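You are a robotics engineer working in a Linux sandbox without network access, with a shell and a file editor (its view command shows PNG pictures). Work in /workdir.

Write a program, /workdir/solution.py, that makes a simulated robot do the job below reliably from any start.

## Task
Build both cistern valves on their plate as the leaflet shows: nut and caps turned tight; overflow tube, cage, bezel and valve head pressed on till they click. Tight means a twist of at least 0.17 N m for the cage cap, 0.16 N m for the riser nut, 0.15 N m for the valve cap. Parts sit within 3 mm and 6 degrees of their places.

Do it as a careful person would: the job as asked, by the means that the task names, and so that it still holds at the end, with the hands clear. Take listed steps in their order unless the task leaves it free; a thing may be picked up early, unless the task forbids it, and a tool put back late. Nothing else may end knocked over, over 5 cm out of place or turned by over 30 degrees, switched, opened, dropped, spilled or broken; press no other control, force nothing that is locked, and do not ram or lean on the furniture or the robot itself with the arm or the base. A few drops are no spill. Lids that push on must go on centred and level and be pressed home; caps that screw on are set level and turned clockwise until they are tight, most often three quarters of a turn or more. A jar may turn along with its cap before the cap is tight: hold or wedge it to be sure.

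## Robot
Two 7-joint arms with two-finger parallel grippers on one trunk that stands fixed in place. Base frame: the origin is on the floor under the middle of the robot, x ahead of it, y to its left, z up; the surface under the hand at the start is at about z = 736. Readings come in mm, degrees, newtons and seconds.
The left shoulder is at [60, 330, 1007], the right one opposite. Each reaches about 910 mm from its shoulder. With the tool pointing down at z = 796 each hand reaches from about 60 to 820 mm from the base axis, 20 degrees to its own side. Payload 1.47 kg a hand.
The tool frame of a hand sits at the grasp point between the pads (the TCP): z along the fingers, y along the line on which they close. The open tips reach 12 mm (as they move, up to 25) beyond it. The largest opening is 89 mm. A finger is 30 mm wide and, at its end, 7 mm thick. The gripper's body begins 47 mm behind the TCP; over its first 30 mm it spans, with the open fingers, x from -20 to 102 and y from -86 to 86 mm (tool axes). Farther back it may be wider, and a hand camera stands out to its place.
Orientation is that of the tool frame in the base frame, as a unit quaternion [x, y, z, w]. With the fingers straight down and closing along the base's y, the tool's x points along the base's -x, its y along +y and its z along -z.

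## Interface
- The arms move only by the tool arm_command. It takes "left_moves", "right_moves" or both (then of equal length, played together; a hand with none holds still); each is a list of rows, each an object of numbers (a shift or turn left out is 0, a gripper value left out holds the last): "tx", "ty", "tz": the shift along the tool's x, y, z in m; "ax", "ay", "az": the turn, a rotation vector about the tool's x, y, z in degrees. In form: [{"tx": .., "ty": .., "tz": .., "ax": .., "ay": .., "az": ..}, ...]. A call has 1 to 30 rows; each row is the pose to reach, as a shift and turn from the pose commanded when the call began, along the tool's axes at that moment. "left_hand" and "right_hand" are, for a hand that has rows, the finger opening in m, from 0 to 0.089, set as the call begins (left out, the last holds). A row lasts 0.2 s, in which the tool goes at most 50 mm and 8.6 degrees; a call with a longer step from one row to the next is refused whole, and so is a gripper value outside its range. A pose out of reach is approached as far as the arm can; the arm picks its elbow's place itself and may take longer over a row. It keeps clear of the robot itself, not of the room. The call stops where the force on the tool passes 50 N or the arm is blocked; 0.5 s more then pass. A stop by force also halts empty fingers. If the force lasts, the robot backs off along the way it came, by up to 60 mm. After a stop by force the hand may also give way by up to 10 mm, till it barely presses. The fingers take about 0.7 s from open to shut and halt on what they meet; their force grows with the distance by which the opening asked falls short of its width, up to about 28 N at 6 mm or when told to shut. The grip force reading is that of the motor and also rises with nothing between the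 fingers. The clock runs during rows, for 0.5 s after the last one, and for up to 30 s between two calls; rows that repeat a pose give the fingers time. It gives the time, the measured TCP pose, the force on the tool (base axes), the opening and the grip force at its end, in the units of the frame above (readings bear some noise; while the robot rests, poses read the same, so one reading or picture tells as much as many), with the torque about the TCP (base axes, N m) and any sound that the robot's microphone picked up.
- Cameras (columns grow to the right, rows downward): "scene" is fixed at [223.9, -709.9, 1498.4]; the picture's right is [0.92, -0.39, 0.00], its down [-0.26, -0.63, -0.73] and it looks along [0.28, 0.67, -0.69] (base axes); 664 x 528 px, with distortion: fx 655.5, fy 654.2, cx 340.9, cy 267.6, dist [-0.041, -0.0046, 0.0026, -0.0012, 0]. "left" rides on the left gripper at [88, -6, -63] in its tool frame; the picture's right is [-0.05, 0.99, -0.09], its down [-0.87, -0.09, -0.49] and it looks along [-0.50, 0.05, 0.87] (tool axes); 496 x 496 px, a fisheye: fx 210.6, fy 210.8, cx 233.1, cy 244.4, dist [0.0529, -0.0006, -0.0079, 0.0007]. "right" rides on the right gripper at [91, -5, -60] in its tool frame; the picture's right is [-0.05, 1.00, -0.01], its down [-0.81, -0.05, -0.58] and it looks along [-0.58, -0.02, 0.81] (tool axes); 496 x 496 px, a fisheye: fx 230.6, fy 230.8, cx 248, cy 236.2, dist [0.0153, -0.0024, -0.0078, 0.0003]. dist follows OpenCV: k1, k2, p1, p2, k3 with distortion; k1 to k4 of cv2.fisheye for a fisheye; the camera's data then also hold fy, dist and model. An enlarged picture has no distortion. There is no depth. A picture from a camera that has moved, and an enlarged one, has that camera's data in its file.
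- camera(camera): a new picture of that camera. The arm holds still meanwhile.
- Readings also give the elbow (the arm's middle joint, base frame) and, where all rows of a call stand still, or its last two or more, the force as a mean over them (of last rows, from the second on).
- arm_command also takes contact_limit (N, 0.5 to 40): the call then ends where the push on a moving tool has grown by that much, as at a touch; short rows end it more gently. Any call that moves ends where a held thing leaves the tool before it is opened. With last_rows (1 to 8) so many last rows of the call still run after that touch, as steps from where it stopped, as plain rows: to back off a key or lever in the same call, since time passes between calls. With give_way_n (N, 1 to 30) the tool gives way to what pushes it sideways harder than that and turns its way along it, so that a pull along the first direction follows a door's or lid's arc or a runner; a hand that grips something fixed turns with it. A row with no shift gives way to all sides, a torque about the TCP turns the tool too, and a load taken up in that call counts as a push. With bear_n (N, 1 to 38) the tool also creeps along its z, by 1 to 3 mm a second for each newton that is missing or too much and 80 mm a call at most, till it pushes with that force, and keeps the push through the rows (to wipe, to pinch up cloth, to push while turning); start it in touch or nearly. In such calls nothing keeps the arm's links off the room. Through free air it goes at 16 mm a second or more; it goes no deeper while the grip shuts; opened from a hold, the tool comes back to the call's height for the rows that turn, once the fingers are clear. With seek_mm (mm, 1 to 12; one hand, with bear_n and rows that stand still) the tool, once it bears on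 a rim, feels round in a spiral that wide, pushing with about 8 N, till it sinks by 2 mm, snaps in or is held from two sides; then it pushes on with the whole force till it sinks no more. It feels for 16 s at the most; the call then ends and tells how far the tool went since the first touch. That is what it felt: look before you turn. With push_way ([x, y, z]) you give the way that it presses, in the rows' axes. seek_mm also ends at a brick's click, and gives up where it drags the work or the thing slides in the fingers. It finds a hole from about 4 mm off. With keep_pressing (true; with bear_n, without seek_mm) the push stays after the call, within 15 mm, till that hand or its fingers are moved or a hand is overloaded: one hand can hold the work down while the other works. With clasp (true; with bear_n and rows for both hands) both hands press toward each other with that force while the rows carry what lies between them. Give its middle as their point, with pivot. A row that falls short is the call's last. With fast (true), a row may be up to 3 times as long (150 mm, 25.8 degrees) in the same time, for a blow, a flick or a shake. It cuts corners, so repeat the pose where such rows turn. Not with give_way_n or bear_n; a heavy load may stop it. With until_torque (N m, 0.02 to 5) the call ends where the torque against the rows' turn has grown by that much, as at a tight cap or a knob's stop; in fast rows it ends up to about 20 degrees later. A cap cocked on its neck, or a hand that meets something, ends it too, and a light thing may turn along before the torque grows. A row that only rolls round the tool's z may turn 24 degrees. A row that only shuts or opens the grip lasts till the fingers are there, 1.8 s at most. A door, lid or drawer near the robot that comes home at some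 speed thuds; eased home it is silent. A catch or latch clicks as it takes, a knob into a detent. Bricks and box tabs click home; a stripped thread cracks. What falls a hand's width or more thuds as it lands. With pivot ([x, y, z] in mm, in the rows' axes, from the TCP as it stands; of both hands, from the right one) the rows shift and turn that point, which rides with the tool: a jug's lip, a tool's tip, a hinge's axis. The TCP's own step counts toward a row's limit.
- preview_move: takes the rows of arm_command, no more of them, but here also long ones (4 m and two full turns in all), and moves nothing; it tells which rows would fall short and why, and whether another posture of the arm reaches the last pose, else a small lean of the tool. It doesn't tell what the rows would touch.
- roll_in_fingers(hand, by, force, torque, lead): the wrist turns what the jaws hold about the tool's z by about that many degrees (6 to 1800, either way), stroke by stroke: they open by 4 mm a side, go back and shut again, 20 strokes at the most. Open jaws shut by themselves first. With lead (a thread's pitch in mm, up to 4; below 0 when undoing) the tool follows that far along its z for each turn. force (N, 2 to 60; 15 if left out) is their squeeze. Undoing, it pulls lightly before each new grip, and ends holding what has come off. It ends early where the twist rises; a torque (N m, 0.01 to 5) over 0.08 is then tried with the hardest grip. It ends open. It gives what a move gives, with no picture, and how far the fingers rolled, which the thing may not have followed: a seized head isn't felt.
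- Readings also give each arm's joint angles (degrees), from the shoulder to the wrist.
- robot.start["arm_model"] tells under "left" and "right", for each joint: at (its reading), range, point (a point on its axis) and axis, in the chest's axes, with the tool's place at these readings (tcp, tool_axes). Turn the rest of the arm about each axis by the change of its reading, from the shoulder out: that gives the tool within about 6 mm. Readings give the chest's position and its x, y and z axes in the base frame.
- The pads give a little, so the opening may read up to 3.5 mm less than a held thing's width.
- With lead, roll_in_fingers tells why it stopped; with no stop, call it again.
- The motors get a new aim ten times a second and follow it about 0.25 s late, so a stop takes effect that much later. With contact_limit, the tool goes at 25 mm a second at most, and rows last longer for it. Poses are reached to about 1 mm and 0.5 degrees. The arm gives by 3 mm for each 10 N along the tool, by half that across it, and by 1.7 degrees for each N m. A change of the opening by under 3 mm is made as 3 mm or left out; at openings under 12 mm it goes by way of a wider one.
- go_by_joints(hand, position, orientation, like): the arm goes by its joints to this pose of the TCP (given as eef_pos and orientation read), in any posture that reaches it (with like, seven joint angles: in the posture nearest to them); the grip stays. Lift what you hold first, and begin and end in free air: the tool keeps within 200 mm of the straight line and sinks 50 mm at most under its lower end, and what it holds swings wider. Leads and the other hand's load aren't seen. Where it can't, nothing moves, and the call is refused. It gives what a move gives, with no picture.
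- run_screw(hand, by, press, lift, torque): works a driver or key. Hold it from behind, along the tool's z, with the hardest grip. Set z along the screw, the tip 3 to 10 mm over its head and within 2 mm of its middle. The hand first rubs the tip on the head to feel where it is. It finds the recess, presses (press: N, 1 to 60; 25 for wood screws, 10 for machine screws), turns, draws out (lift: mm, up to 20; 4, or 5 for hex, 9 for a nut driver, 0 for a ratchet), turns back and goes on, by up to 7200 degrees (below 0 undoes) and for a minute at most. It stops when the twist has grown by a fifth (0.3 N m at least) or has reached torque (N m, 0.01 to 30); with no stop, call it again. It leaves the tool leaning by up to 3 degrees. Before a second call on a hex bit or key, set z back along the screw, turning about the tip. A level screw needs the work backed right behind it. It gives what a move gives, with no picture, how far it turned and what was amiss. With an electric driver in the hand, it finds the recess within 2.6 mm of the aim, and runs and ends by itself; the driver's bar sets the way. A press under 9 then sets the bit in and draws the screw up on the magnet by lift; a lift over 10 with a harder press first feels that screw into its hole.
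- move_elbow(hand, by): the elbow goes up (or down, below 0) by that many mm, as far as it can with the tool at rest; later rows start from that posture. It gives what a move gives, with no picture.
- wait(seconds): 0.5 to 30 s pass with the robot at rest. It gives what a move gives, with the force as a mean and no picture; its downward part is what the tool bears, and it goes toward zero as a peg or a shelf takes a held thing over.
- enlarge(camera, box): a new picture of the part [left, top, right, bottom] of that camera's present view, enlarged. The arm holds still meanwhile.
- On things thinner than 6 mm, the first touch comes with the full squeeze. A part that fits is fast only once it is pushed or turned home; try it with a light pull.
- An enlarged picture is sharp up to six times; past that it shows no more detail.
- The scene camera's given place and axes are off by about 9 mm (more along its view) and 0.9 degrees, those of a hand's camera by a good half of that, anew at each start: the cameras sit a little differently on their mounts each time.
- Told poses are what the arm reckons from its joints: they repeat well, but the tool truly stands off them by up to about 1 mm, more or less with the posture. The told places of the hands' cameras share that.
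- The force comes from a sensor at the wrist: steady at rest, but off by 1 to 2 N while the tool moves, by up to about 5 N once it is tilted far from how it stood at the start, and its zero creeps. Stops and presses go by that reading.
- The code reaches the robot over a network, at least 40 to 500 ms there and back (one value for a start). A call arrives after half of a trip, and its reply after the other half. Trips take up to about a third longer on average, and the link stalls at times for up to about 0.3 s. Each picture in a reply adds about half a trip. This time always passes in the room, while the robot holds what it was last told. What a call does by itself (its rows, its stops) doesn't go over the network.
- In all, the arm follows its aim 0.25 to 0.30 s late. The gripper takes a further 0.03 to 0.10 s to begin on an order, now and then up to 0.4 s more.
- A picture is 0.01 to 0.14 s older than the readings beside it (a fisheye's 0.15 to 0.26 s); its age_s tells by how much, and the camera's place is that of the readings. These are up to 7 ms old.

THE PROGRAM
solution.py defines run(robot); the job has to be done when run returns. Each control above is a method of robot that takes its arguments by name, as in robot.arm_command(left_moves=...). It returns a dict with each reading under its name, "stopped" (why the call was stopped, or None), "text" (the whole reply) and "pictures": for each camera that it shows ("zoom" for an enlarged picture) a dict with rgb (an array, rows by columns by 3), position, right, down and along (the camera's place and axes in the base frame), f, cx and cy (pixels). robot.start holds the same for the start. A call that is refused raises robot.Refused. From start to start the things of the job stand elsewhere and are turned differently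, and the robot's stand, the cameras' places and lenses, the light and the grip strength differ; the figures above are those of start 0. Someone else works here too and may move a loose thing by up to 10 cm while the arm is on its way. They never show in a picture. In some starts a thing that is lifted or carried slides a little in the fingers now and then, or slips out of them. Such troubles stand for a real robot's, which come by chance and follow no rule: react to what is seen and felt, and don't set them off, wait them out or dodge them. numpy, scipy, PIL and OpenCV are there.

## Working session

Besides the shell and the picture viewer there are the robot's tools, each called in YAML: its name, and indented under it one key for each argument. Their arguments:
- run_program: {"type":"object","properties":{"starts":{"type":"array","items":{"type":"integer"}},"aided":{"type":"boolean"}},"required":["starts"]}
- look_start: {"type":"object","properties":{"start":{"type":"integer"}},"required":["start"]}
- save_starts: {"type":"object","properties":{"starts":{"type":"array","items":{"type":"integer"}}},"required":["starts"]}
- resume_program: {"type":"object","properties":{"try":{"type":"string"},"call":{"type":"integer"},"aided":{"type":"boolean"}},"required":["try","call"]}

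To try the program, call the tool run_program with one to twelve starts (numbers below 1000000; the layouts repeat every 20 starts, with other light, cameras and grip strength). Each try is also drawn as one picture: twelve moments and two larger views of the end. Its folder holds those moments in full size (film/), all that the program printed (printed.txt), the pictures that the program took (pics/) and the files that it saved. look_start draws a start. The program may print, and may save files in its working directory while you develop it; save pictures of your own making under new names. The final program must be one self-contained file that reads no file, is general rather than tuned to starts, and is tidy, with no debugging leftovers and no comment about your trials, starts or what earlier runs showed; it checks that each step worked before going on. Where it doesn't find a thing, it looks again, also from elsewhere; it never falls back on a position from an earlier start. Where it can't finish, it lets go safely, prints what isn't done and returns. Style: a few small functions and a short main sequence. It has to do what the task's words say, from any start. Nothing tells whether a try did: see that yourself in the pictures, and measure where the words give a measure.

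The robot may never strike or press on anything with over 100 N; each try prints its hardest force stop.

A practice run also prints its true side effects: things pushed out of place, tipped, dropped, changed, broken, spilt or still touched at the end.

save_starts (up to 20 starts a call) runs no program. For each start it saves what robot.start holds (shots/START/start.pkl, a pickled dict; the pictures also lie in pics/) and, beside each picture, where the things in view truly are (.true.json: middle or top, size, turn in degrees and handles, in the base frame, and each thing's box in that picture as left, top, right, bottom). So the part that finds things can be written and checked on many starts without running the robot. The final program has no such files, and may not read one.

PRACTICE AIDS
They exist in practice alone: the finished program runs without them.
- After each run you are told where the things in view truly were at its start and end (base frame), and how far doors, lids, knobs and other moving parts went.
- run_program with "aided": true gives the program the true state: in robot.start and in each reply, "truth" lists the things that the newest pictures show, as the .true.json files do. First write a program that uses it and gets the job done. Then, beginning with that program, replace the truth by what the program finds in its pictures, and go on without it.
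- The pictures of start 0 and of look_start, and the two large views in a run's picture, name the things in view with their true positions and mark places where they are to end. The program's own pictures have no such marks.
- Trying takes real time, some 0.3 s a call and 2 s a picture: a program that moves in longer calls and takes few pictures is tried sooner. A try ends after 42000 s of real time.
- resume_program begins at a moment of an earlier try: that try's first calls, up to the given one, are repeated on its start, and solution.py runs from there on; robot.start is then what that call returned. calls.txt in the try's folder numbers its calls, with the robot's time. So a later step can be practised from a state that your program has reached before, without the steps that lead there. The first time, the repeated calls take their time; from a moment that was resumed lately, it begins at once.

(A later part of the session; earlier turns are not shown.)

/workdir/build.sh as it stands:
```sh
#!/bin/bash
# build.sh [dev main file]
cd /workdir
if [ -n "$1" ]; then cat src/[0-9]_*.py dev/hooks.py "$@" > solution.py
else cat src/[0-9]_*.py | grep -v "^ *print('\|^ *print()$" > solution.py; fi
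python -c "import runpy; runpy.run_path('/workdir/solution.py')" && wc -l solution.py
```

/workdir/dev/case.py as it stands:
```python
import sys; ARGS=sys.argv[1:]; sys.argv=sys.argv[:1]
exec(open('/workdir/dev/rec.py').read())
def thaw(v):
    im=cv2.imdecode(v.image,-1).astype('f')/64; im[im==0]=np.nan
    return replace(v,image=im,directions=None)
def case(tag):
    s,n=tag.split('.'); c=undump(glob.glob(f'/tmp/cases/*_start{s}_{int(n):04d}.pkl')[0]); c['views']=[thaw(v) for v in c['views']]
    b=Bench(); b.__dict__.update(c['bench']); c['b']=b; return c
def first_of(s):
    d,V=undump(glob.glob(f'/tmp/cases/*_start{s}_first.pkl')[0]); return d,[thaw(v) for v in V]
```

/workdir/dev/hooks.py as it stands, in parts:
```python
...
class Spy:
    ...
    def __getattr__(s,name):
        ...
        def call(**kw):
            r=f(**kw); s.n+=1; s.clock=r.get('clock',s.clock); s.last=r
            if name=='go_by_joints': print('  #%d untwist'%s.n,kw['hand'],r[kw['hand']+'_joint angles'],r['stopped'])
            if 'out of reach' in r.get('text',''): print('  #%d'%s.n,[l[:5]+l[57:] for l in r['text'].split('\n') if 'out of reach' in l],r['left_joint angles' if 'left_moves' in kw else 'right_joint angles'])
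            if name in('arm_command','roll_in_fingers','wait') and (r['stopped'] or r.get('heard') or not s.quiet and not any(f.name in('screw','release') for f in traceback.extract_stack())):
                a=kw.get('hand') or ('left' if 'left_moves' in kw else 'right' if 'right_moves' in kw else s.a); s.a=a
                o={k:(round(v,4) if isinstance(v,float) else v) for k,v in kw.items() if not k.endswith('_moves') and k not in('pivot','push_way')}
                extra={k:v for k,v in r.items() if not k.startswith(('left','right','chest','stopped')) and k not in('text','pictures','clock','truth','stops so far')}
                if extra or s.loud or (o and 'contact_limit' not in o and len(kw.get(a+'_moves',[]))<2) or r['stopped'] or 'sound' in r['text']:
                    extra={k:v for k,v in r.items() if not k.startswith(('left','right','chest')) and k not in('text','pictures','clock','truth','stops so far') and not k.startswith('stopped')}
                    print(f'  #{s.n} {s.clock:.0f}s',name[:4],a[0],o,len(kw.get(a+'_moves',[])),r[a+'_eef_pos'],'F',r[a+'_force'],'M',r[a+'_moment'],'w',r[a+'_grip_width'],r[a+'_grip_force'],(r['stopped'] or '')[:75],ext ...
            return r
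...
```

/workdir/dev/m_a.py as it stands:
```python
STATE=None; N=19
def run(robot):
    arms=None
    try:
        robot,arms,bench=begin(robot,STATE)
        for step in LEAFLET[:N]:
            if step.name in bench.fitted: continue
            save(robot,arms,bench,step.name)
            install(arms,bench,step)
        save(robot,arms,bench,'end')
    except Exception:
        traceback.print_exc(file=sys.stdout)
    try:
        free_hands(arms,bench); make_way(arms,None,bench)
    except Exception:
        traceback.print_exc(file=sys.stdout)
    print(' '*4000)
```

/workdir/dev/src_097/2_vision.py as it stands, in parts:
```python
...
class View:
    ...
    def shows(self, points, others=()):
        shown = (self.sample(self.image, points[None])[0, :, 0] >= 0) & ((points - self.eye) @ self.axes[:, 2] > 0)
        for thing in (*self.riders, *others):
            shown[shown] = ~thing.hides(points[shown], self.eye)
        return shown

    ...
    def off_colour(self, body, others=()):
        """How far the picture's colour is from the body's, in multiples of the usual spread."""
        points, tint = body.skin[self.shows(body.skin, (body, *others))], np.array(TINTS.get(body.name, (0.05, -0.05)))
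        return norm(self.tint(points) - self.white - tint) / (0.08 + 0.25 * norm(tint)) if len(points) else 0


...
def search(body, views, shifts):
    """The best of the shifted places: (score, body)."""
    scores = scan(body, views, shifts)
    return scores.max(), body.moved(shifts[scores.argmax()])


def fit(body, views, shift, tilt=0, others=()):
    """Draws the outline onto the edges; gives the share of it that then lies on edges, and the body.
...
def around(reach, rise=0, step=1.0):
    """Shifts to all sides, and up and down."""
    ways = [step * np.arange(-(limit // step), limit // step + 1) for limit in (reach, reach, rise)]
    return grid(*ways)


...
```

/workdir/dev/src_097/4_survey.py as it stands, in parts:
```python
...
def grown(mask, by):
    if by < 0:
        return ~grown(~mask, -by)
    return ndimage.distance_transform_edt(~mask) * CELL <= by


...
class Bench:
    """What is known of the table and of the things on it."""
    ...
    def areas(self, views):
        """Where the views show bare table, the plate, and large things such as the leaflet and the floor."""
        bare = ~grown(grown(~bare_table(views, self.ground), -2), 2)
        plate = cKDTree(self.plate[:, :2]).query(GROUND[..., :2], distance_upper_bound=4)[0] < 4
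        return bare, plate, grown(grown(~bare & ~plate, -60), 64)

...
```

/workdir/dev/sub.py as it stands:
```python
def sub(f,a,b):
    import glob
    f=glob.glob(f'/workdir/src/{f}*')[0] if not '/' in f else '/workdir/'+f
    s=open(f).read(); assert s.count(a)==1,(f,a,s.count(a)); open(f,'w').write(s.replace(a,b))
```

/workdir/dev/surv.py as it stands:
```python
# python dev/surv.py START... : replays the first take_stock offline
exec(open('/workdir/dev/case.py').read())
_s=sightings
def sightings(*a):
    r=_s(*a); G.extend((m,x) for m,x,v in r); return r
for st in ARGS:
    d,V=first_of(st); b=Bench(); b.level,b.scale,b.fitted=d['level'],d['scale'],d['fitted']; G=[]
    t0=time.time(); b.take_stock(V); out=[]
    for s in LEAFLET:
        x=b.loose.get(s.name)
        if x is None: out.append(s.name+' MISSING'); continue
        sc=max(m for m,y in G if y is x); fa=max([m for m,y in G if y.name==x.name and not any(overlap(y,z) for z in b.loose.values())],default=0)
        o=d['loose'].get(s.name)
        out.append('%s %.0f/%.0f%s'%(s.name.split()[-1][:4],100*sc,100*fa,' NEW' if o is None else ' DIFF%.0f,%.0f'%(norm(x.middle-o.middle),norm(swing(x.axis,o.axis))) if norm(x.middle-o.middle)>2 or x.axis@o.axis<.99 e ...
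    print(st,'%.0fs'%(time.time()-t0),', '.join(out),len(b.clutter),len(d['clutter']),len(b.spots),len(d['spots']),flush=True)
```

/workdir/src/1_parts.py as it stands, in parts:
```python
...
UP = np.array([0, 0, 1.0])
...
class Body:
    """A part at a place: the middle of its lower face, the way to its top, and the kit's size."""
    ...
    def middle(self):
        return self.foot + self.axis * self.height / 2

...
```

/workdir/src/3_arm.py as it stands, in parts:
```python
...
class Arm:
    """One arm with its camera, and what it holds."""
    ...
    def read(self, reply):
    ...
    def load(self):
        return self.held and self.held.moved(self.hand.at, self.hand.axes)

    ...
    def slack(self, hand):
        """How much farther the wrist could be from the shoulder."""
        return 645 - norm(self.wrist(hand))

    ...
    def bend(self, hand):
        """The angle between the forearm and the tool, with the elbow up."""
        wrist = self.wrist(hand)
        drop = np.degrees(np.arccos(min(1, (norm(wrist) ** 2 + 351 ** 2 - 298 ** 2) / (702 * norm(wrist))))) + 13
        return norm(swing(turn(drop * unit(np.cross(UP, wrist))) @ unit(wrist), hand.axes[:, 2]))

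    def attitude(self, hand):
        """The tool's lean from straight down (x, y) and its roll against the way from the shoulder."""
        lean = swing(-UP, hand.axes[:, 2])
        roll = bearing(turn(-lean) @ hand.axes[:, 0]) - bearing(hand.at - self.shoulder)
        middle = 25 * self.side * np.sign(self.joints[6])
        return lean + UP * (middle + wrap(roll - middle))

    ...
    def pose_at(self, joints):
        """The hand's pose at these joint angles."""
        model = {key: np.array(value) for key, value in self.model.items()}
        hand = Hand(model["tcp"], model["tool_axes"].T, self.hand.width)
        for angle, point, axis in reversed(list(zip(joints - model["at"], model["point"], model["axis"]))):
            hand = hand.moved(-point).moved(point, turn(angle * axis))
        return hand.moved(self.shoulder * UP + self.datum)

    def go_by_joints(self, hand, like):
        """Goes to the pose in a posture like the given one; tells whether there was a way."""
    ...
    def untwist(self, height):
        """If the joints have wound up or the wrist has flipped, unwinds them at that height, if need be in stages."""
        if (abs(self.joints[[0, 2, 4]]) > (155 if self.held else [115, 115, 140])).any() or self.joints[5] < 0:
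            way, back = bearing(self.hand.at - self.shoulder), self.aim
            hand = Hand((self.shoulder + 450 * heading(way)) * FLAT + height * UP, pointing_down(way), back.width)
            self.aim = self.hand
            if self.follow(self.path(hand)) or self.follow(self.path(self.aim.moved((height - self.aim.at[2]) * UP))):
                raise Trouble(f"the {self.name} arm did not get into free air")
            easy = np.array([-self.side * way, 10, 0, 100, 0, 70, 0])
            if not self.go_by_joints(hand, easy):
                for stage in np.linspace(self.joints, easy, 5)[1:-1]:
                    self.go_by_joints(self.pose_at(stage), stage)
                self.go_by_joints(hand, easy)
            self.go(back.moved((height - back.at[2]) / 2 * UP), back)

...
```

resume_program:
  try: "097_start151"
  call: 389
  aided: true

```text
start 151: the program crashed; ended at 680 s after 8 calls; force stops 0; side effects: outlet tube is still touched; picture: runs/100_start151/film.png
truly, at the start (base frame, mm): outlet seal middle [624.0, -248.0, 743.0], turned 52.0 degrees; half flush float middle [734.0, -292.0, 747.0], turned -180.0 degrees; float spacer middle [481.0, -298.0, 743.0], turned 149.0 degrees; full flush float middle [721.0, 165.0, 742.0], turned -80.0 degrees; ring button middle [483.0, 307.0, 746.0], turned 101.0 degrees; centre button middle [693.0, 300.0, 747.0], turned -57.0 degrees; cone washer middle [516.0, -39.0, 738.0], turned 32.0 degrees; grit filter middle [700.0, -51.0, 745.0], turned 26.0 degrees; riser pipe middle [741.0, -115.0, 780.0], turned -112.0 degrees; float stop middle [435.0, -379.0, 741.0], turned -82.0 degrees; fill float middle [416.0, -446.0, 754.0], turned 95.0 degrees; diaphragm middle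 [812.0, 395.0, 742.0], turned 98.0 degrees; overflow tube middle [505.0, 31.0, 751.0], turned 131.0 degrees; valve cage middle [889.0, 180.0, 768.0], turned -78.0 degrees; cage cap middle [567.0, 233.0, 746.0], turned -138.0 degrees; button bezel middle [527.0, -96.0, 748.0], turned -168.0 degrees
truly, at the end (base frame, mm): outlet seal middle [637.0, -28.0, 760.0], turned -8.0 degrees; half flush float middle [734.0, -292.0, 747.0], turned -180.0 degrees; float spacer middle [481.0, -298.0, 743.0], turned 149.0 degrees; full flush float middle [721.0, 165.0, 742.0], turned -80.0 degrees; ring button middle [483.0, 307.0, 746.0], turned 101.0 degrees; centre button middle [693.0, 300.0, 747.0], turned -57.0 degrees; cone washer middle [623.0, -154.0, 767.0], turned 95.0 degrees; grit filter middle [624.0, -155.0, 801.0], turned 41.0 degrees; riser pipe middle [741.0, -115.0, 780.0], turned -112.0 degrees; float stop middle [435.0, -379.0, 741.0], turned -82.0 degrees; fill float middle [416.0, -446.0, 754.0], turned 95.0 degrees; diaphragm middle [812.0, 395.0, 742.0], turned 98.0 degrees; overflow tube middle [595.0, -394.0, 1001.0], turned -84.0 degrees; valve cage middle [889.0, 180.0, 768.0], turned -78.0 degrees; cage cap middle [567.0, 233.0, 746.0], turned -138.0 degrees; button bezel middle [580.0, -390.0, 748.0], turned 172.0 degrees
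19.3, 550.7, 993.5]
left_orientation: [0.966, 0.259, 0.002, 0.0]
left_force: [-1.0, -0.1, 0.1]
left_moment: [0.01, -0.13, 0.01]
left_grip_width: 87.8
left_grip_force: 0.1
left_joint angles: [-45.9, -10.5, 13.4, 123.5, 2.7, 66.6, -3.8]
left_elbow: [66.8, 318.9, 1304.0]
right_eef_pos: [547.2, -423.7, 870.3]
right_orientation: [0.686, -0.596, -0.046, -0.415]
right_force: [0.9, -1.2, 0.9]
right_moment: [-0.02, 0.12, 0.26]
right_grip_width: 26.9
right_grip_force: 27.8
right_joint angles: [5.6, 58.0, -58.4, 101.8, -86.8, -94.6, 175.2]
right_elbow: [325.9, -349.0, 1138.9]
right hand out of reach, approached as far as the arm can: row 2 (row 2: joint 6, 7 at its end (1 is at the shoulder); short by 10.0 mm and 3.0 degrees)
right joints allow a turn about the tool's z of: [0.0, -350.0]
chest position: [-0.1, -0.0, 1007.0]
chest axes: [[1.0, 0.0002, 0.0], [-0.0002, 1.0, 0.0], [0.0, 0.0, 1.0]]
att [ 40.6  -28.07 -71.08] bend 55.81408908816012 slack 266.14107309765086
  #1 ['right: row 12 (row 12: joint 6, 7 at its end (1 is at the shoulder); short by 9.0 mm and 4.0 degrees)'] [-0.8, 29.1, -21.2, 55.6, -168.2, -94.7, 175.4]
  #1 671s arm_ r {} 12 [502.4, -415.3, 1106.4] F [0.3, -0.1, 0.1] M [-0.02, 0.05, 0.01] w 26.9 28.0  
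  #2 ['right: row 1 (row 1: joint 6, 7 at its end (1 is at the shoulder); short by 6.0 mm and 0.0 degrees)'] [-0.6, 29.2, -21.4, 55.4, -168.1, -95.0, 175.4]
  #2 672s arm_ r {} 1 [501.9, -414.1, 1107.5] F [0.0, 0.1, 0.6] M [-0.04, 0.02, 0.0] w 26.9 27.9  
  #3 untwist right [-3.4, 24.1, -15.6, 67.0, -126.2, -53.2, 131.5] None
  #4 ['right: row 13 (row 13: joint 6, 7 at its end (1 is at the shoulder); short by 14.0 mm and 7.0 degrees)'] [13.8, 43.9, -68.3, 93.3, -92.2, -94.7, 175.3]
  #4 680s arm_ r {} 20 [573.4, -401.8, 1024.5] F [0.9, -0.8, 1.1] M [-0.07, 0.15, 0.25] w 26.9 28.0  
Traceback (most recent call last):
  File "solution.py", line 1937, in run
    arm.untwist(734+380)
    ~~~~~~~~~~~^^^^^^^^^
  File "solution.py", line 714, in untwist
    self.go(back.moved((height - back.at[2]) / 2 * UP), back)
    ~~~~~~~^^^^^^^^^^^^^^^^^^^^^^^^^^^^^^^^^^^^^^^^^^^^^^^^^^
  File "solution.py", line 681, in go
    raise Trouble(f"the {self.name} arm did not get where it should")
<run_path>.Trouble: the right arm did not get where it should
```

```bash
cd /workdir && python - <<'E'
s=open('dev/hooks.py').read()
s=s.replace("            r=f(**kw); s.n+=1;","            try: r=f(**kw)\n            except s.Refused as e: print('  REFUSED',name,e,np.array(kw.get('like',0)),np.array(kw.get('position',0))); raise\n            s.n+=1;")
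open('dev/hooks.py','w').write(s)
E
cat > dev/m_c.py <<'E'
def run(robot):
    import glob
    s=pickle.load(open(sorted(glob.glob('/workdir/shots/*/start.pkl'))[0],'rb'))
    robot=Spy(robot); robot.loud=True; robot.a='right'
    robot.start={**robot.start,'arm_model':s['arm_model'],'pictures':s['pictures']}
    arm=Arm(robot,'right'); arm.held=Body('overflow tube',np.zeros(3),UP,1.)
    print(arm.joints)
    easy=np.array([-11,10,0,100,0,70,0.])
    for stage in np.linspace(arm.joints,easy,10)[1:]: arm.go_by_joints(arm.pose_at(stage),stage)
    print(arm.joints)
E
./build.sh dev/m_c.py; tail -5 runs/100_start151/calls.txt
```

```text
1940 solution.py
389 667.8 s arm_command
390 671.4 s arm_command
391 672.4 s arm_command
392 674.9 s go_by_joints
393 679.5 s arm_command
```

resume_program:
  try: "097_start151"
  call: 391
  aided: true

```text
start 151: the program ran to its end; ended at 687 s after 9 calls; force stops 0; side effects: outlet tube is still touched; picture: runs/101_start151/film.png
truly, at the start (base frame, mm): outlet seal middle [624.0, -248.0, 743.0], turned 52.0 degrees; half flush float middle [734.0, -292.0, 747.0], turned -180.0 degrees; float spacer middle [481.0, -298.0, 743.0], turned 149.0 degrees; full flush float middle [721.0, 165.0, 742.0], turned -80.0 degrees; ring button middle [483.0, 307.0, 746.0], turned 101.0 degrees; centre button middle [693.0, 300.0, 747.0], turned -57.0 degrees; cone washer middle [516.0, -39.0, 738.0], turned 32.0 degrees; grit filter middle [700.0, -51.0, 745.0], turned 26.0 degrees; riser pipe middle [741.0, -115.0, 780.0], turned -112.0 degrees; float stop middle [435.0, -379.0, 741.0], turned -82.0 degrees; fill float middle [416.0, -446.0, 754.0], turned 95.0 degrees; diaphragm middle [812.0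, 395.0, 742.0], turned 98.0 degrees; overflow tube middle [505.0, 31.0, 751.0], turned 131.0 degrees; valve cage middle [889.0, 180.0, 768.0], turned -78.0 degrees; cage cap middle [567.0, 233.0, 746.0], turned -138.0 degrees; button bezel middle [527.0, -96.0, 748.0], turned -168.0 degrees
truly, at the end (base frame, mm): outlet seal middle [637.0, -28.0, 760.0], turned -8.0 degrees; half flush float middle [734.0, -292.0, 747.0], turned -180.0 degrees; float spacer middle [481.0, -298.0, 743.0], turned 149.0 degrees; full flush float middle [721.0, 165.0, 742.0], turned -80.0 degrees; ring button middle [483.0, 307.0, 746.0], turned 101.0 degrees; centre button middle [693.0, 300.0, 747.0], turned -57.0 degrees; cone washer middle [623.0, -154.0, 767.0], turned 95.0 degrees; grit filter middle [624.0, -155.0, 801.0], turned 41.0 degrees; riser pipe middle [741.0, -115.0, 780.0], turned -112.0 degrees; float stop middle [435.0, -379.0, 741.0], turned -82.0 degrees; fill float middle [416.0, -446.0, 754.0], turned 95.0 degrees; diaphragm middle [812.0, 395.0, 742.0], turned 98.0 degrees; overflow tube middle [591.0, -433.0, 967.0], turned 8.0 degrees; valve cage middle [889.0, 180.0, 768.0], turned -78.0 degrees; cage cap middle [567.0, 233.0, 746.0], turned -138.0 degrees; button bezel middle [580.0, -390.0, 748.0], turned 172.0 degrees
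[  -0.2   28.7  -22.1   55.9 -167.7  -94.8  175.2]
  #1 untwist right [-0.3, 27.2, -22.0, 60.4, -147.7, -77.3, 155.1] None
  #2 untwist right [-3.7, 24.6, -15.2, 65.0, -131.9, -58.0, 137.3] None
  #3 untwist right [-2.8, 22.2, -16.0, 71.3, -110.9, -39.7, 116.2] None
  #4 untwist right [-6.0, 20.6, -11.1, 74.7, -95.1, -21.7, 98.8] None
  #5 untwist right [-9.2, 18.2, -5.8, 80.5, -74.2, -2.2, 76.3] None
  #6 untwist right [-6.6, 16.2, -8.4, 85.4, -55.1, 14.9, 57.8] None
  #7 untwist right [-10.3, 14.1, -3.0, 90.2, -38.0, 33.5, 39.1] None
  #8 untwist right [-13.4, 12.1, 1.6, 95.1, -20.0, 51.9, 20.6] None
  #9 untwist right [-11.8, 9.8, 0.9, 100.3, -0.3, 69.7, 0.3] None
[-11.8   9.8   0.9 100.3  -0.3  69.7   0.3]
```

```bash
cd /workdir && cat > dev/m_c.py <<'E'
def run(robot):
    import glob
    s=pickle.load(open(sorted(glob.glob('/workdir/shots/*/start.pkl'))[0],'rb'))
    robot=Spy(robot); robot.loud=True; robot.a='right'
    robot.start={**robot.start,'arm_model':s['arm_model'],'pictures':s['pictures']}
    arm=Arm(robot,'right'); arm.held=Body('overflow tube',np.zeros(3),UP,1.)
    print(arm.joints); q=arm.joints
    easy=np.array([-11,10,0,100,0,70,0.])
    for share in (.5,.4,.33,.3,.25,.2):
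        stage=q+share*(easy-q)
        if arm.go_by_joints(arm.pose_at(stage),stage): arm.go_by_joints(arm.pose_at(q),q)
    print(arm.joints)
E
./build.sh dev/m_c.py
```

```text
1942 solution.py
```

resume_program:
  try: "100_start151"
  call: 392
  aided: true

```text
start 151: the program ran to its end; ended at 683 s after 8 calls; force stops 0; side effects: outlet tube is still touched; picture: runs/102_start151/film.png
truly, at the start (base frame, mm): outlet seal middle [624.0, -248.0, 743.0], turned 52.0 degrees; half flush float middle [734.0, -292.0, 747.0], turned -180.0 degrees; float spacer middle [481.0, -298.0, 743.0], turned 149.0 degrees; full flush float middle [721.0, 165.0, 742.0], turned -80.0 degrees; ring button middle [483.0, 307.0, 746.0], turned 101.0 degrees; centre button middle [693.0, 300.0, 747.0], turned -57.0 degrees; cone washer middle [516.0, -39.0, 738.0], turned 32.0 degrees; grit filter middle [700.0, -51.0, 745.0], turned 26.0 degrees; riser pipe middle [741.0, -115.0, 780.0], turned -112.0 degrees; float stop middle [435.0, -379.0, 741.0], turned -82.0 degrees; fill float middle [416.0, -446.0, 754.0], turned 95.0 degrees; diaphragm middle [812.0, 395.0, 742.0], turned 98.0 degrees; overflow tube middle [505.0, 31.0, 751.0], turned 131.0 degrees; valve cage middle [889.0, 180.0, 768.0], turned -78.0 degrees; cage cap middle [567.0, 233.0, 746.0], turned -138.0 degrees; button bezel middle [527.0, -96.0, 748.0], turned -168.0 degrees
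truly, at the end (base frame, mm): outlet seal middle [637.0, -28.0, 760.0], turned -8.0 degrees; half flush float middle [734.0, -292.0, 747.0], turned -180.0 degrees; float spacer middle [481.0, -298.0, 743.0], turned 149.0 degrees; full flush float middle [721.0, 165.0, 742.0], turned -80.0 degrees; ring button middle [483.0, 307.0, 746.0], turned 101.0 degrees; centre button middle [693.0, 300.0, 747.0], turned -57.0 degrees; cone washer middle [623.0, -154.0, 767.0], turned 95.0 degrees; riser pipe middle [741.0, -115.0, 780.0], turned -112.0 degrees; float stop middle [435.0, -379.0, 741.0], turned -82.0 degrees; fill float middle [416.0, -446.0, 754.0], turned 95.0 degrees; diaphragm middle [812.0, 395.0, 742.0], turned 98.0 degrees; overflow tube middle [719.0, -293.0, 1161.0], turned -164.0 degrees; valve cage middle [889.0, 180.0, 768.0], turned -78.0 degrees; cage cap middle [567.0, 233.0, 746.0], turned -138.0 degrees; button bezel middle [580.0, -390.0, 748.0], turned 172.0 degrees; riser nut middle [597.0, 115.0, 746.0], turned 81.0 degrees
[  -2.    24.6  -17.9   66.5 -124.9  -54.3  131. ]
  REFUSED go_by_joints it found no way there; nothing moved [ -6.5   17.3   -8.95  83.25 -62.45   7.85  65.5 ] [ 788.63 -475.71 1257.48]
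  REFUSED go_by_joints it found no way there; nothing moved [ -5.6   18.76 -10.74  79.9  -74.94  -4.58  78.6 ] [ 795.67 -424.97 1278.92]
  REFUSED go_by_joints it found no way there; nothing moved [ -4.97  19.78 -11.99  77.56 -83.68 -13.28  87.77] [ 792.11 -388.08 1279.1 ]
  REFUSED go_by_joints it found no way there; nothing moved [ -4.7   20.22 -12.53  76.55 -87.43 -17.01  91.7 ] [ 788.47 -373.06 1275.53]
  #1 untwist right [-3.3, 21.2, -14.8, 74.2, -94.3, -23.7, 99.6] None
  #2 untwist right [0.0, 24.8, -21.0, 66.6, -123.6, -54.8, 130.7] None
  #3 untwist right [-4.9, 21.6, -12.6, 73.0, -100.9, -29.1, 105.2] None
  #4 untwist right [0.7, 24.8, -22.0, 66.8, -122.8, -55.0, 130.1] None
[   0.7   24.8  -22.    66.8 -122.8  -55.   130.1]
```

```bash
cd /workdir && python - <<'E'
exec(open('/workdir/dev/sub.py').read())
sub('3_','''            if not self.go_by_joints(hand, easy):
                for stage in np.linspace(self.joints, easy, 5)[1:-1]:
                    self.go_by_joints(self.pose_at(stage), stage)
                self.go_by_joints(hand, easy)
''','''            for share in 6 * (0.11, 0.06, 0.2):
                if self.go_by_joints(hand, easy):
                    break
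                stage = self.joints + share * (easy - self.joints)
                self.go_by_joints(self.pose_at(stage), stage)
''')
E
cat > dev/m_c.py <<'E'
def run(robot):
    import glob
    s=pickle.load(open(sorted(glob.glob('/workdir/shots/*/start.pkl'))[0],'rb'))
    robot=Spy(robot); robot.loud=True; robot.a='right'
    robot.start={**robot.start,'arm_model':s['arm_model'],'pictures':s['pictures']}
    arm=Arm(robot,'right'); arm.held=Body('overflow tube',np.zeros(3),UP,1.)
    print('att',arm.attitude(arm.hand),'bend',arm.bend(arm.hand),'slack',arm.slack(arm.hand))
    try: arm.untwist(734+380)
    except Trouble as e: print(e)
    print(arm.joints)
E
./build.sh dev/m_c.py
```

```text
1941 solution.py
```

resume_program:
  try: "097_start151"
  call: 389
  aided: true

```text
start 151: the program ran to its end; ended at 691 s after 16 calls; force stops 0; side effects: outlet tube is still touched; picture: runs/103_start151/film.png
truly, at the start (base frame, mm): outlet seal middle [624.0, -248.0, 743.0], turned 52.0 degrees; half flush float middle [734.0, -292.0, 747.0], turned -180.0 degrees; float spacer middle [481.0, -298.0, 743.0], turned 149.0 degrees; full flush float middle [721.0, 165.0, 742.0], turned -80.0 degrees; ring button middle [483.0, 307.0, 746.0], turned 101.0 degrees; centre button middle [693.0, 300.0, 747.0], turned -57.0 degrees; cone washer middle [516.0, -39.0, 738.0], turned 32.0 degrees; grit filter middle [700.0, -51.0, 745.0], turned 26.0 degrees; riser pipe middle [741.0, -115.0, 780.0], turned -112.0 degrees; float stop middle [435.0, -379.0, 741.0], turned -82.0 degrees; fill float middle [416.0, -446.0, 754.0], turned 95.0 degrees; diaphragm middle [812.0, 395.0, 742.0], turned 98.0 degrees; overflow tube middle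 [505.0, 31.0, 751.0], turned 131.0 degrees; valve cage middle [889.0, 180.0, 768.0], turned -78.0 degrees; cage cap middle [567.0, 233.0, 746.0], turned -138.0 degrees; button bezel middle [527.0, -96.0, 748.0], turned -168.0 degrees
truly, at the end (base frame, mm): outlet seal middle [637.0, -28.0, 760.0], turned -8.0 degrees; half flush float middle [734.0, -292.0, 747.0], turned -180.0 degrees; float spacer middle [481.0, -298.0, 743.0], turned 149.0 degrees; full flush float middle [721.0, 165.0, 742.0], turned -80.0 degrees; ring button middle [483.0, 307.0, 746.0], turned 101.0 degrees; centre button middle [693.0, 300.0, 747.0], turned -57.0 degrees; cone washer middle [623.0, -154.0, 767.0], turned 95.0 degrees; grit filter middle [624.0, -155.0, 801.0], turned 41.0 degrees; riser pipe middle [741.0, -115.0, 780.0], turned -112.0 degrees; float stop middle [435.0, -379.0, 741.0], turned -82.0 degrees; fill float middle [416.0, -446.0, 754.0], turned 95.0 degrees; diaphragm middle [812.0, 395.0, 742.0], turned 98.0 degrees; overflow tube middle [563.0, -417.0, 845.0], turned -91.0 degrees; valve cage middle [889.0, 180.0, 768.0], turned -78.0 degrees; cage cap middle [567.0, 233.0, 746.0], turned -138.0 degrees; button bezel middle [580.0, -390.0, 748.0], turned 172.0 degrees
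att [ 40.6  -28.07 -71.08] bend 55.81408908816012 slack 266.14107309765086
  #1 ['right: row 12 (row 12: joint 6, 7 at its end (1 is at the shoulder); short by 9.0 mm and 4.0 degrees)'] [-0.8, 29.1, -21.2, 55.6, -168.2, -94.7, 175.4]
  #1 671s arm_ r {} 12 [502.4, -415.3, 1106.4] F [0.3, -0.1, 0.1] M [-0.02, 0.05, 0.01] w 26.9 28.0  
  #2 ['right: row 1 (row 1: joint 6, 7 at its end (1 is at the shoulder); short by 6.0 mm and 0.0 degrees)'] [-0.6, 29.2, -21.4, 55.3, -168.1, -95.0, 175.4]
  #2 672s arm_ r {} 1 [501.9, -414.1, 1107.6] F [0.3, 0.2, 0.5] M [-0.06, 0.04, 0.0] w 26.9 27.9  
  REFUSED go_by_joints it found no way there; nothing moved [-10.89  10.     0.   100.     0.    70.     0.  ] [ 501.9  -414.99 1114.  ]
  #3 untwist right [-0.5, 27.8, -21.8, 59.6, -147.8, -77.8, 155.3] None
  REFUSED go_by_joints it found no way there; nothing moved [-10.89  10.     0.   100.     0.    70.     0.  ] [ 501.9  -414.99 1114.  ]
  #4 untwist right [-2.3, 26.5, -18.4, 61.9, -140.1, -68.6, 146.8] None
  REFUSED go_by_joints it found no way there; nothing moved [-10.89  10.     0.   100.     0.    70.     0.  ] [ 501.9  -414.99 1114.  ]
  #5 untwist right [-3.4, 23.0, -15.5, 70.1, -111.1, -40.8, 116.5] None
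  REFUSED go_by_joints it found no way there; nothing moved [-10.89  10.     0.   100.     0.    70.     0.  ] [ 501.9  -414.99 1114.  ]
  #6 untwist right [-5.4, 22.0, -12.3, 72.1, -101.1, -28.7, 105.6] None
  REFUSED go_by_joints it found no way there; nothing moved [-10.89  10.     0.   100.     0.    70.     0.  ] [ 501.9  -414.99 1114.  ]
  #7 untwist right [-6.2, 21.4, -10.9, 73.3, -96.4, -22.7, 100.5] None
  REFUSED go_by_joints it found no way there; nothing moved [-10.89  10.     0.   100.     0.    70.     0.  ] [ 501.9  -414.99 1114.  ]
  #8 untwist right [-8.2, 19.1, -7.4, 78.5, -78.3, -4.0, 81.5] None
  #9 untwist right [-10.1, -5.0, -0.8, 98.4, 0.0, 86.4, 0.1] None
  #10 690s arm_ r {} 17 [547.0, -423.1, 870.7] F [0.6, -0.3, 1.0] M [-0.11, 0.11, 0.17] w 26.9 27.9  
[-17.8  13.4 -11.  126.4  66.4  58.5   7. ]
```

```bash
cd /workdir && sed 's/N=19/N=0/' dev/m_a.py > dev/m_c.py && ./build.sh dev/m_c.py; ls shots | tr '\n' ' '; cat dev/ends.py | head -20; cat dev/rec.py | head -50; cat dev/cases.py
```

```text
1948 solution.py
0 1 10 11 12 13 14 15 16 17 18 19 2 3 4 5 6 7 8 9 # python dev/ends.py RUN  (fill-valve xy per start given in /tmp/xy.json) -> /tmp/e.png
import glob,json,sys,re,numpy as np,cv2
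xy=json.load(open('/tmp/xy.json')); rows=[]
num=lambda f:int(re.findall(r'(\d+)_zoom',f)[0])
for d in sorted(glob.glob(f'runs/{sys.argv[1]}_start*')):
    s=d.split('start')[1]
    if s not in xy: continue
    x,y,zw,zd=xy[s]
    pics=sorted(glob.glob(d+'/pics/*_zoom.json'),key=num)
    def miss(f,p):
        j=json.load(open(f)); o=np.array(j['position'])
        a=np.array(j['along'])+np.array(j['right'])*(248-j['cx'])/j['f']+np.array(j['down'])*(248-j['cy'])/j['f']; a/=np.linalg.norm(a); v=np.array(p)-o
        return np.linalg.norm(v-a*(v@a))+100*(np.linalg.norm(v)>220)
    cap=[f for f in pics if miss(f,(x,y,zd+12))<16][-1]
    print(s,num(cap),num(pics[-1]))
    ims=[cv2.resize(cv2.imread(f[:-4]+'png'),(260,260)) for f in (cap,pics[-1])]
    im=np.hstack(ims); cv2.putText(im,s,(5,25),0,0.8,(0,255,255),2); rows.append(im)
while len(rows)%3: rows.append(0*rows[0])
cv2.imwrite('/tmp/e.png',np.vstack([np.hstack(rows[i:i+3]) for i in range(0,len(rows),3)]))
# usage: python dev/rec.py RUN first last [size] [cols]
exec(open('/workdir/dev/off0.py').read())
exec(open('/workdir/dev/hooks.py').read())
def load(run):
    f=glob.glob(f'/workdir/runs/{run}/rec.*')[0]; V={}; R=[]
    if f.endswith('pkl'): R=undump(f)
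    else:
        h=open(f,'rb')
        while h.peek(1): R.append(Unpk(h).load())
    for r in R:
        if r[0]=='view': V[r[1]]=r
    def view(n):
        v=V[n][2]; w=replace(v,image=cv2.GaussianBlur(cv2.imdecode(v.image,1).astype('f'),(0,0),.8),directions=None); w.n=n; w.arm=V[n][3]; return w
    return R,view
if __name__=='__main__' and len(sys.argv)>3:
    R,view=load(sys.argv[1]); a,b=int(sys.argv[2]),int(sys.argv[3]); size=int(sys.argv[4]) if len(sys.argv)>4 else 300
    best={}
    for r in R:
        if r[0]=='fit':
            for n in r[1]:
                k=(n,r[2].name)
                if a<=n<=b and (k not in best or r[3][0]>best[k][3][0]+.04): best[k]=r
    ims=[show(view(n),[r[3][1]],size=size,others=(r[4][2] if len(r[4])>2 else ()),text=f'{n} {nm} {r[3][0]:.2f}') for (n,nm),r in sorted(best.items())]
    cv2.imwrite('/tmp/r.png',tile(ims,int(sys.argv[5]) if len(sys.argv)>5 else 4))
# python dev/cases.py RUN : stores each search for a fallen part as a case, with the truth
import sys; RUN=sys.argv[1]; sys.argv=sys.argv[:1]
exec(open('/workdir/dev/rec.py').read())
R,view=load(RUN); d="runs/"+RUN
ns=[r[1] for r in R if r[0]=='view']; lev={r[1]:r[2] for r in R if r[0]=='mosaic'}; TR={r[1]:r[4] for r in R if r[0]=='view'}
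steps=[(int(l.split('call ')[1].split(',')[0]),l[3:].split(' at call')[0]) for l in open(d+'/printed.txt') if l.startswith('== ')]
def mos(n):
    v=mosaic([view(k) for k in ns[ns.index(-n)-5:ns.index(-n)+1]],lev[n])
    return replace(v,image=cv2.imencode('.png',np.nan_to_num(np.clip(v.image*64,1,65000)).astype('u2'),[cv2.IMWRITE_PNG_COMPRESSION,1])[1])
ST=[r for r in R if r[0]=='stock']
dump((ST[0][2],[mos(n) for n in ST[0][1]]),f'/tmp/cases/{RUN}_first.pkl')
groups={}
for st in ST[1:]: groups.setdefault(st[1][0],[]).append(st)
cases={}
for g in groups.values():
    st=g[-1]; name=[s for n,s in steps if n<-st[1][0]][-1]
    T=[x for n in st[1] for k in ns[ns.index(-n)-5:ns.index(-n)+1] for x in TR[k] or [] if x['name']==name]
    T=T[-1] if T else None
    key=(name,tuple(np.round(T['centre'])) if T else 0 if name not in('riser nut','valve head','valve cap') else st[1][0])
    c=cases.setdefault(key,dict(name=name,T=T,bench=g[0][2],views=[],n=-st[1][0],got=[]))
    if len(st[1])>len(c['views']): c['views']=st[1]
    c['got'].append(st[2]['loose'].get(name))
for c in cases.values():
    T=c['T']; e=lambda x:'none' if x is None else '%.0f'%norm((x.middle-T['centre'])[:2]) if T else str(x.middle[:2].round())
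    if not T or len(c['got'])>1 or e(c['got'][0])=='none' or float(e(c['got'][0]))>5:
        b=Bench(); b.__dict__.update(c['bench'])
        print(RUN[-3:],c['n'],c['name'],*((T['centre'][:2],'z%.0f'%(T['foot_top_z'][0]-b.level),'t%s'%T.get('tilt'),'plate%.0f'%norm((b.plate-T['centre'])[:,:2]).min()) if T else ()),'got',*map(e,c['got']),flush=True)
    c['views']=[mos(n) for n in c['views']]; dump(c,f"/tmp/cases/{RUN}_{c['n']:04d}.pkl"); c['views']=None
```

run_program:
  starts: [150]
  aided: true

```text
start 150: the program ran to its end; ended at 179 s after 128 calls; force stops 0; side effects: none; picture: runs/104_start150/film.png
truly, at the start (base frame, mm): outlet seal middle [563.0, 167.0, 742.0], turned 16.0 degrees; half flush float middle [370.0, -270.0, 746.0], turned -14.0 degrees; float spacer middle [404.0, 110.0, 742.0], turned -101.0 degrees; full flush float middle [354.0, -52.0, 742.0], turned -44.0 degrees; ring button middle [300.0, -243.0, 745.0], turned -81.0 degrees; centre button middle [248.0, -513.0, 747.0], turned 99.0 degrees; cone washer middle [427.0, 31.0, 738.0], turned -43.0 degrees; grit filter middle [523.0, -202.0, 744.0], turned -166.0 degrees; riser pipe middle [248.0, -281.0, 778.0], turned -99.0 degrees; float stop middle [318.0, 106.0, 740.0], turned -136.0 degrees; fill float middle [268.0, -386.0, 754.0], turned 114.0 degrees; diaphragm middle [561.0, -481.0, 741.0], turned -126.0 degrees; overflow tube middle [376.0, 282.0, 750.0], turned 138.0 degrees; valve cage middle [709.0, 197.0, 766.0], turned 41.0 degrees; cage cap middle [607.0, -36.0, 746.0], turned 145.0 degrees; button bezel middle [324.0, -139.0, 748.0], turned -134.0 degrees
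truly, at the end (base frame, mm): outlet seal middle [563.0, 167.0, 742.0], turned 16.0 degrees; half flush float middle [370.0, -270.0, 746.0], turned -14.0 degrees; float spacer middle [404.0, 110.0, 742.0], turned -101.0 degrees; full flush float middle [354.0, -52.0, 742.0], turned -44.0 degrees; ring button middle [300.0, -243.0, 745.0], turned -81.0 degrees; centre button middle [248.0, -513.0, 747.0], turned 99.0 degrees; cone washer middle [427.0, 31.0, 738.0], turned -43.0 degrees; grit filter middle [523.0, -202.0, 744.0], turned -166.0 degrees; riser pipe middle [248.0, -281.0, 778.0], turned -99.0 degrees; float stop middle [318.0, 106.0, 740.0], turned -136.0 degrees; fill float middle [268.0, -386.0, 754.0], turned 114.0 degrees; diaphragm middle [561.0, -481.0, 741.0], turned -126.0 degrees; overflow tube middle [376.0, 282.0, 750.0], turned 138.0 degrees; valve cage middle [709.0, 197.0, 766.0], turned 41.0 degrees; cage cap middle [607.0, -36.0, 746.0], turned 145.0 degrees; button bezel middle [324.0, -139.0, 748.0], turned -134.0 degrees
```

```bash
cd /workdir && grep "^stock" runs/104_start150/printed.txt; mkdir -p /tmp/cases; ./build.sh; cat dev/off0.py | head -30; python dev/cases.py 104_start150; ls /tmp/cases/*first* | wc -l; python dev/surv.py 150; cat > /tmp/v.py <<'E'
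exec(open('/workdir/dev/case.py').read())
d,V=first_of('150')
print([v.eye.round() for v in V])
ims=[np.nan_to_num(v.image)[::2,::2,::-1] for v in (V[4],V[7])]
cv2.imwrite('/tmp/m.png',np.hstack(ims))
E
python /tmp/v.py
```

```text
stock 19 level 740.2 scale 0.981 half flush float [ 367. -270.  752.]; diaphragm [ 557. -480.  748.]; centre button [ 244. -512.  753.]; full flush float [351. -52. 748.]; ring button [ 297. -242.  751.]; valve head [ 374. -172.  754.]; outlet seal [560. 168. 748.]; valve cap [ 496. -343.  749.]; overflow tube [372. 282. 756.]; fill float [ 264. -385.  760.]; cone washer [424.  32. 743.]; float spacer [401. 111. 748.]; cage cap [604. -36. 751.]; riser nut [ 565. -128.  751.]; button bezel [ 321. -138.  754.]; float stop [315. 106. 746.]; valve cage [706. 198. 772.]; grit filter [ 520. -201.  750.]; riser pipe [1030.  130.  754.]
1810 solution.py
# offline: load the old survey data as Views
import sys,glob,pickle; sys.path.insert(0,'/workdir')
for f in sorted(glob.glob('/workdir/src/[0-9]_*.py')): exec(compile(open(f).read(),f,'exec'))
from truth import truth
import time
def old_views(s,level=740):
    o=pickle.load(open(glob.glob(f'/workdir/runs/0[01][09]_start{s}/survey.pkl')[0],'rb'))
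    for d in o[:-1]:
        h=Hand(d['tp'],d['tR'],88.)
        yield mosaic([View(cv2.GaussianBlur(p['rgb'].astype('f'),(0,0),.8),np.array(p['position']),camera_axes(p),p['f'],np.array([p['cx'],p['cy']])-.5,h) for p in d['tiles']],level)
def old_case(s):
    z,sc,res=pickle.load(open('/workdir/dev/oldcal.pkl','rb'))[s]
    V=list(old_views(s))
    for i,v in enumerate(V):
        x=res[i//4]; v.eye=v.eye+x[:3]; v.axes=turn(x[3:])@v.axes; v.hand=v.hand.moved(x[:3])
    return z,sc,V
sys.path.insert(0,'/workdir/dev'); from view import tile
import warnings; warnings.simplefilter('ignore')
np.set_printoptions(precision=2,suppress=True,linewidth=200)
def show(v,bodies,at=None,rad=None,size=300,others=(),text=''):
    """crop of the view with outlines"""
    if at is None: c=np.array(v.image.shape[1::-1])/2-.5; h=c.max()
    else: c=v.project(at); h=rad*v.focal/((at-v.eye)@v.axes[:,2])
    k=size/2/h; M=np.array([[k,0,size/2-k*c[0]],[0,k,size/2-k*c[1]]])
    im=cv2.warpAffine(np.nan_to_num(v.image),M,(size,size),flags=cv2.INTER_CUBIC)
    im=np.ascontiguousarray((255*(np.clip(im,0,255)/255)**.7).astype('u1')[...,::-1])
    for b in bodies:
        P,T,w=v.outline(b,others,32)
        for u,r in zip(v.project(P)@M[:,:2].T+M[:,2],w): cv2.circle(im,tuple((u*16).astype(int)),10,(0,255,0) if r==1 else (255,0,255),-1,cv2.LINE_AA,4)
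    cv2.putText(im,text,(2,12),0,.42,(0,0,0),3); cv2.putText(im,text,(2,12),0,.42,(255,255,255),1)
12
150 60s wash 56/18, seal 62/0, filt 33/3, tube 60/11, pipe 26/12, floa 75/0, nut 53/0, spac 53/0, stop 52/3, floa 66/0, floa 60/-8, cage 49/13, head 63/0, cap 53/0, diap 67/5, beze 51/7, cap 61/-14, butt 65/0, butt 66/29 3632 3628 1153 1153
[array([ 419.,  139., 1185.]), array([ 679.,  139., 1186.]), array([ 678.,  439., 1186.]), array([ 399.,  438., 1186.]), array([ 420., -135., 1171.]), array([ 679., -135., 1170.]), array([ 679., -435., 1172.]), array([ 399., -434., 1171.])][ WARN:0@1.138] global loadsave.cpp:1063 imwrite_ Unsupported depth image for selected encoder is fallbacked to CV_8U.
```

View /tmp/m.png

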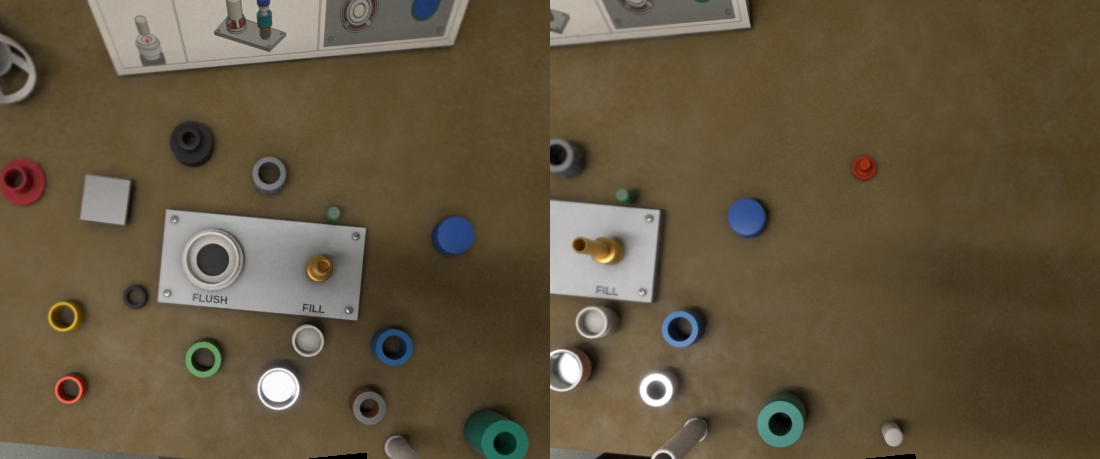

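```bash
cd /workdir && cat > /tmp/v.py <<'E'
exec(open('/workdir/dev/case.py').read())
d,V=first_of('150'); b=Bench(); b.level,b.scale,b.fitted=d['level'],d['scale'],d['fitted']
bare,plate,large=b.areas(V)
covered = grown(grown(~bare & ~plate & ~large, 18), -16)
im=np.dstack([large*255,covered*255,~bare*150]).astype('u1')[::-1,::-1]
cv2.imwrite('/tmp/m.png',im)
x=Body('riser pipe',np.array([244.5,-280,b.level]),UP,b.scale)
for i in (4,7):
    print(i,V[i].shows(x.middle[None]),search(x,[V[i]],around(6,0,1.5))[0],fit(x,[V[i]],(3,3,.7))[0],V[i].off_colour(x))
print(search(x,[V[4],V[7]],around(6,0,1.5))[0],fit(x,[V[4],V[7]],(3,3,.7))[0])
E
python /tmp/v.py
```

```text
4 [False] 0.5660569302949783 0.5289724881218801 0.3378248719549905
7 [False] 0.49928117409767386 0.6376432277952909 0.6130359298882763
0.5729792010113108 0.5603942586390459
```

View /tmp/m.png

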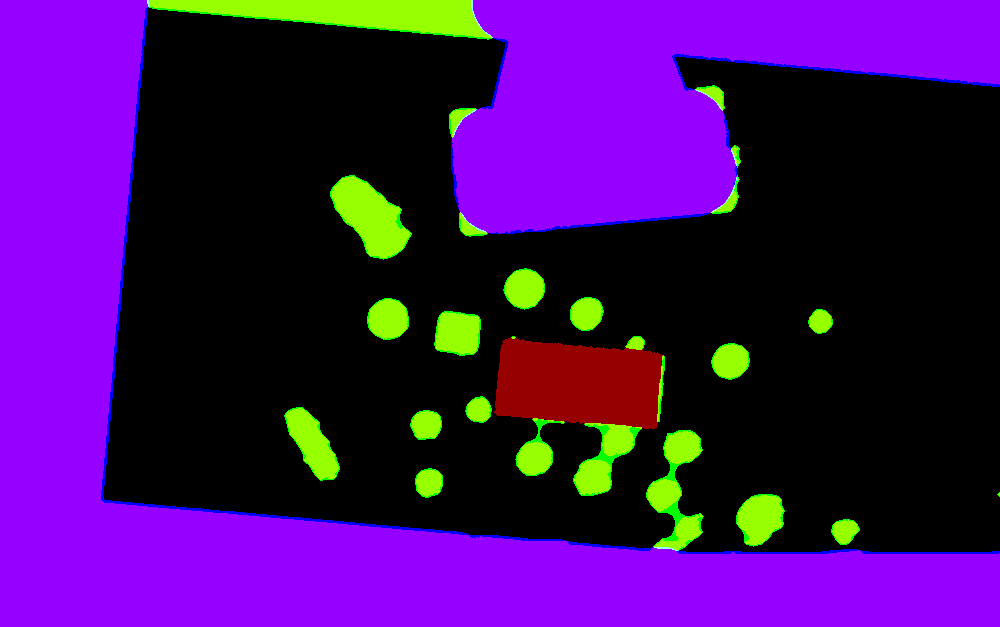

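save_starts:
  starts: [900010,900030,900050,900070,900090,900110,900003,900023,900043,900002,900022,900042,900009,900029,900004,900024,900011,900031,900007,900027]

```text
shots/900010: start.pkl, pics/000_scene.true.json, pics/000_right.true.json, pics/000_left.true.json
shots/900030: start.pkl, pics/000_scene.true.json, pics/000_right.true.json, pics/000_left.true.json
shots/900050: start.pkl, pics/000_scene.true.json, pics/000_right.true.json, pics/000_left.true.json
shots/900070: start.pkl, pics/000_scene.true.json, pics/000_right.true.json, pics/000_left.true.json
shots/900090: start.pkl, pics/000_scene.true.json, pics/000_right.true.json, pics/000_left.true.json
shots/900110: start.pkl, pics/000_scene.true.json, pics/000_right.true.json, pics/000_left.true.json
shots/900003: start.pkl, pics/000_scene.true.json, pics/000_right.true.json, pics/000_left.true.json
shots/900023: start.pkl, pics/000_scene.true.json, pics/000_right.true.json, pics/000_left.true.json
shots/900043: start.pkl, pics/000_scene.true.json, pics/000_right.true.json, pics/000_left.true.json
shots/900002: start.pkl, pics/000_scene.true.json, pics/000_right.true.json, pics/000_left.true.json
shots/900022: start.pkl, pics/000_scene.true.json, pics/000_right.true.json, pics/000_left.true.json
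shots/900042: start.pkl, pics/000_scene.true.json, pics/000_right.true.json, pics/000_left.true.json
shots/900009: start.pkl, pics/000_scene.true.json, pics/000_right.true.json, pics/000_left.true.json
shots/900029: start.pkl, pics/000_scene.true.json, pics/000_right.true.json, pics/000_left.true.json
shots/900004: start.pkl, pics/000_scene.true.json, pics/000_right.true.json, pics/000_left.true.json
shots/900024: start.pkl, pics/000_scene.true.json, pics/000_right.true.json, pics/000_left.true.json
shots/900011: start.pkl, pics/000_scene.true.json, pics/000_right.true.json, pics/000_left.true.json
shots/900031: start.pkl, pics/000_scene.true.json, pics/000_right.true.json, pics/000_left.true.json
shots/900007: start.pkl, pics/000_scene.true.json, pics/000_right.true.json, pics/000_left.true.json
shots/900027: start.pkl, pics/000_scene.true.json, pics/000_right.true.json, pics/000_left.true.json
```

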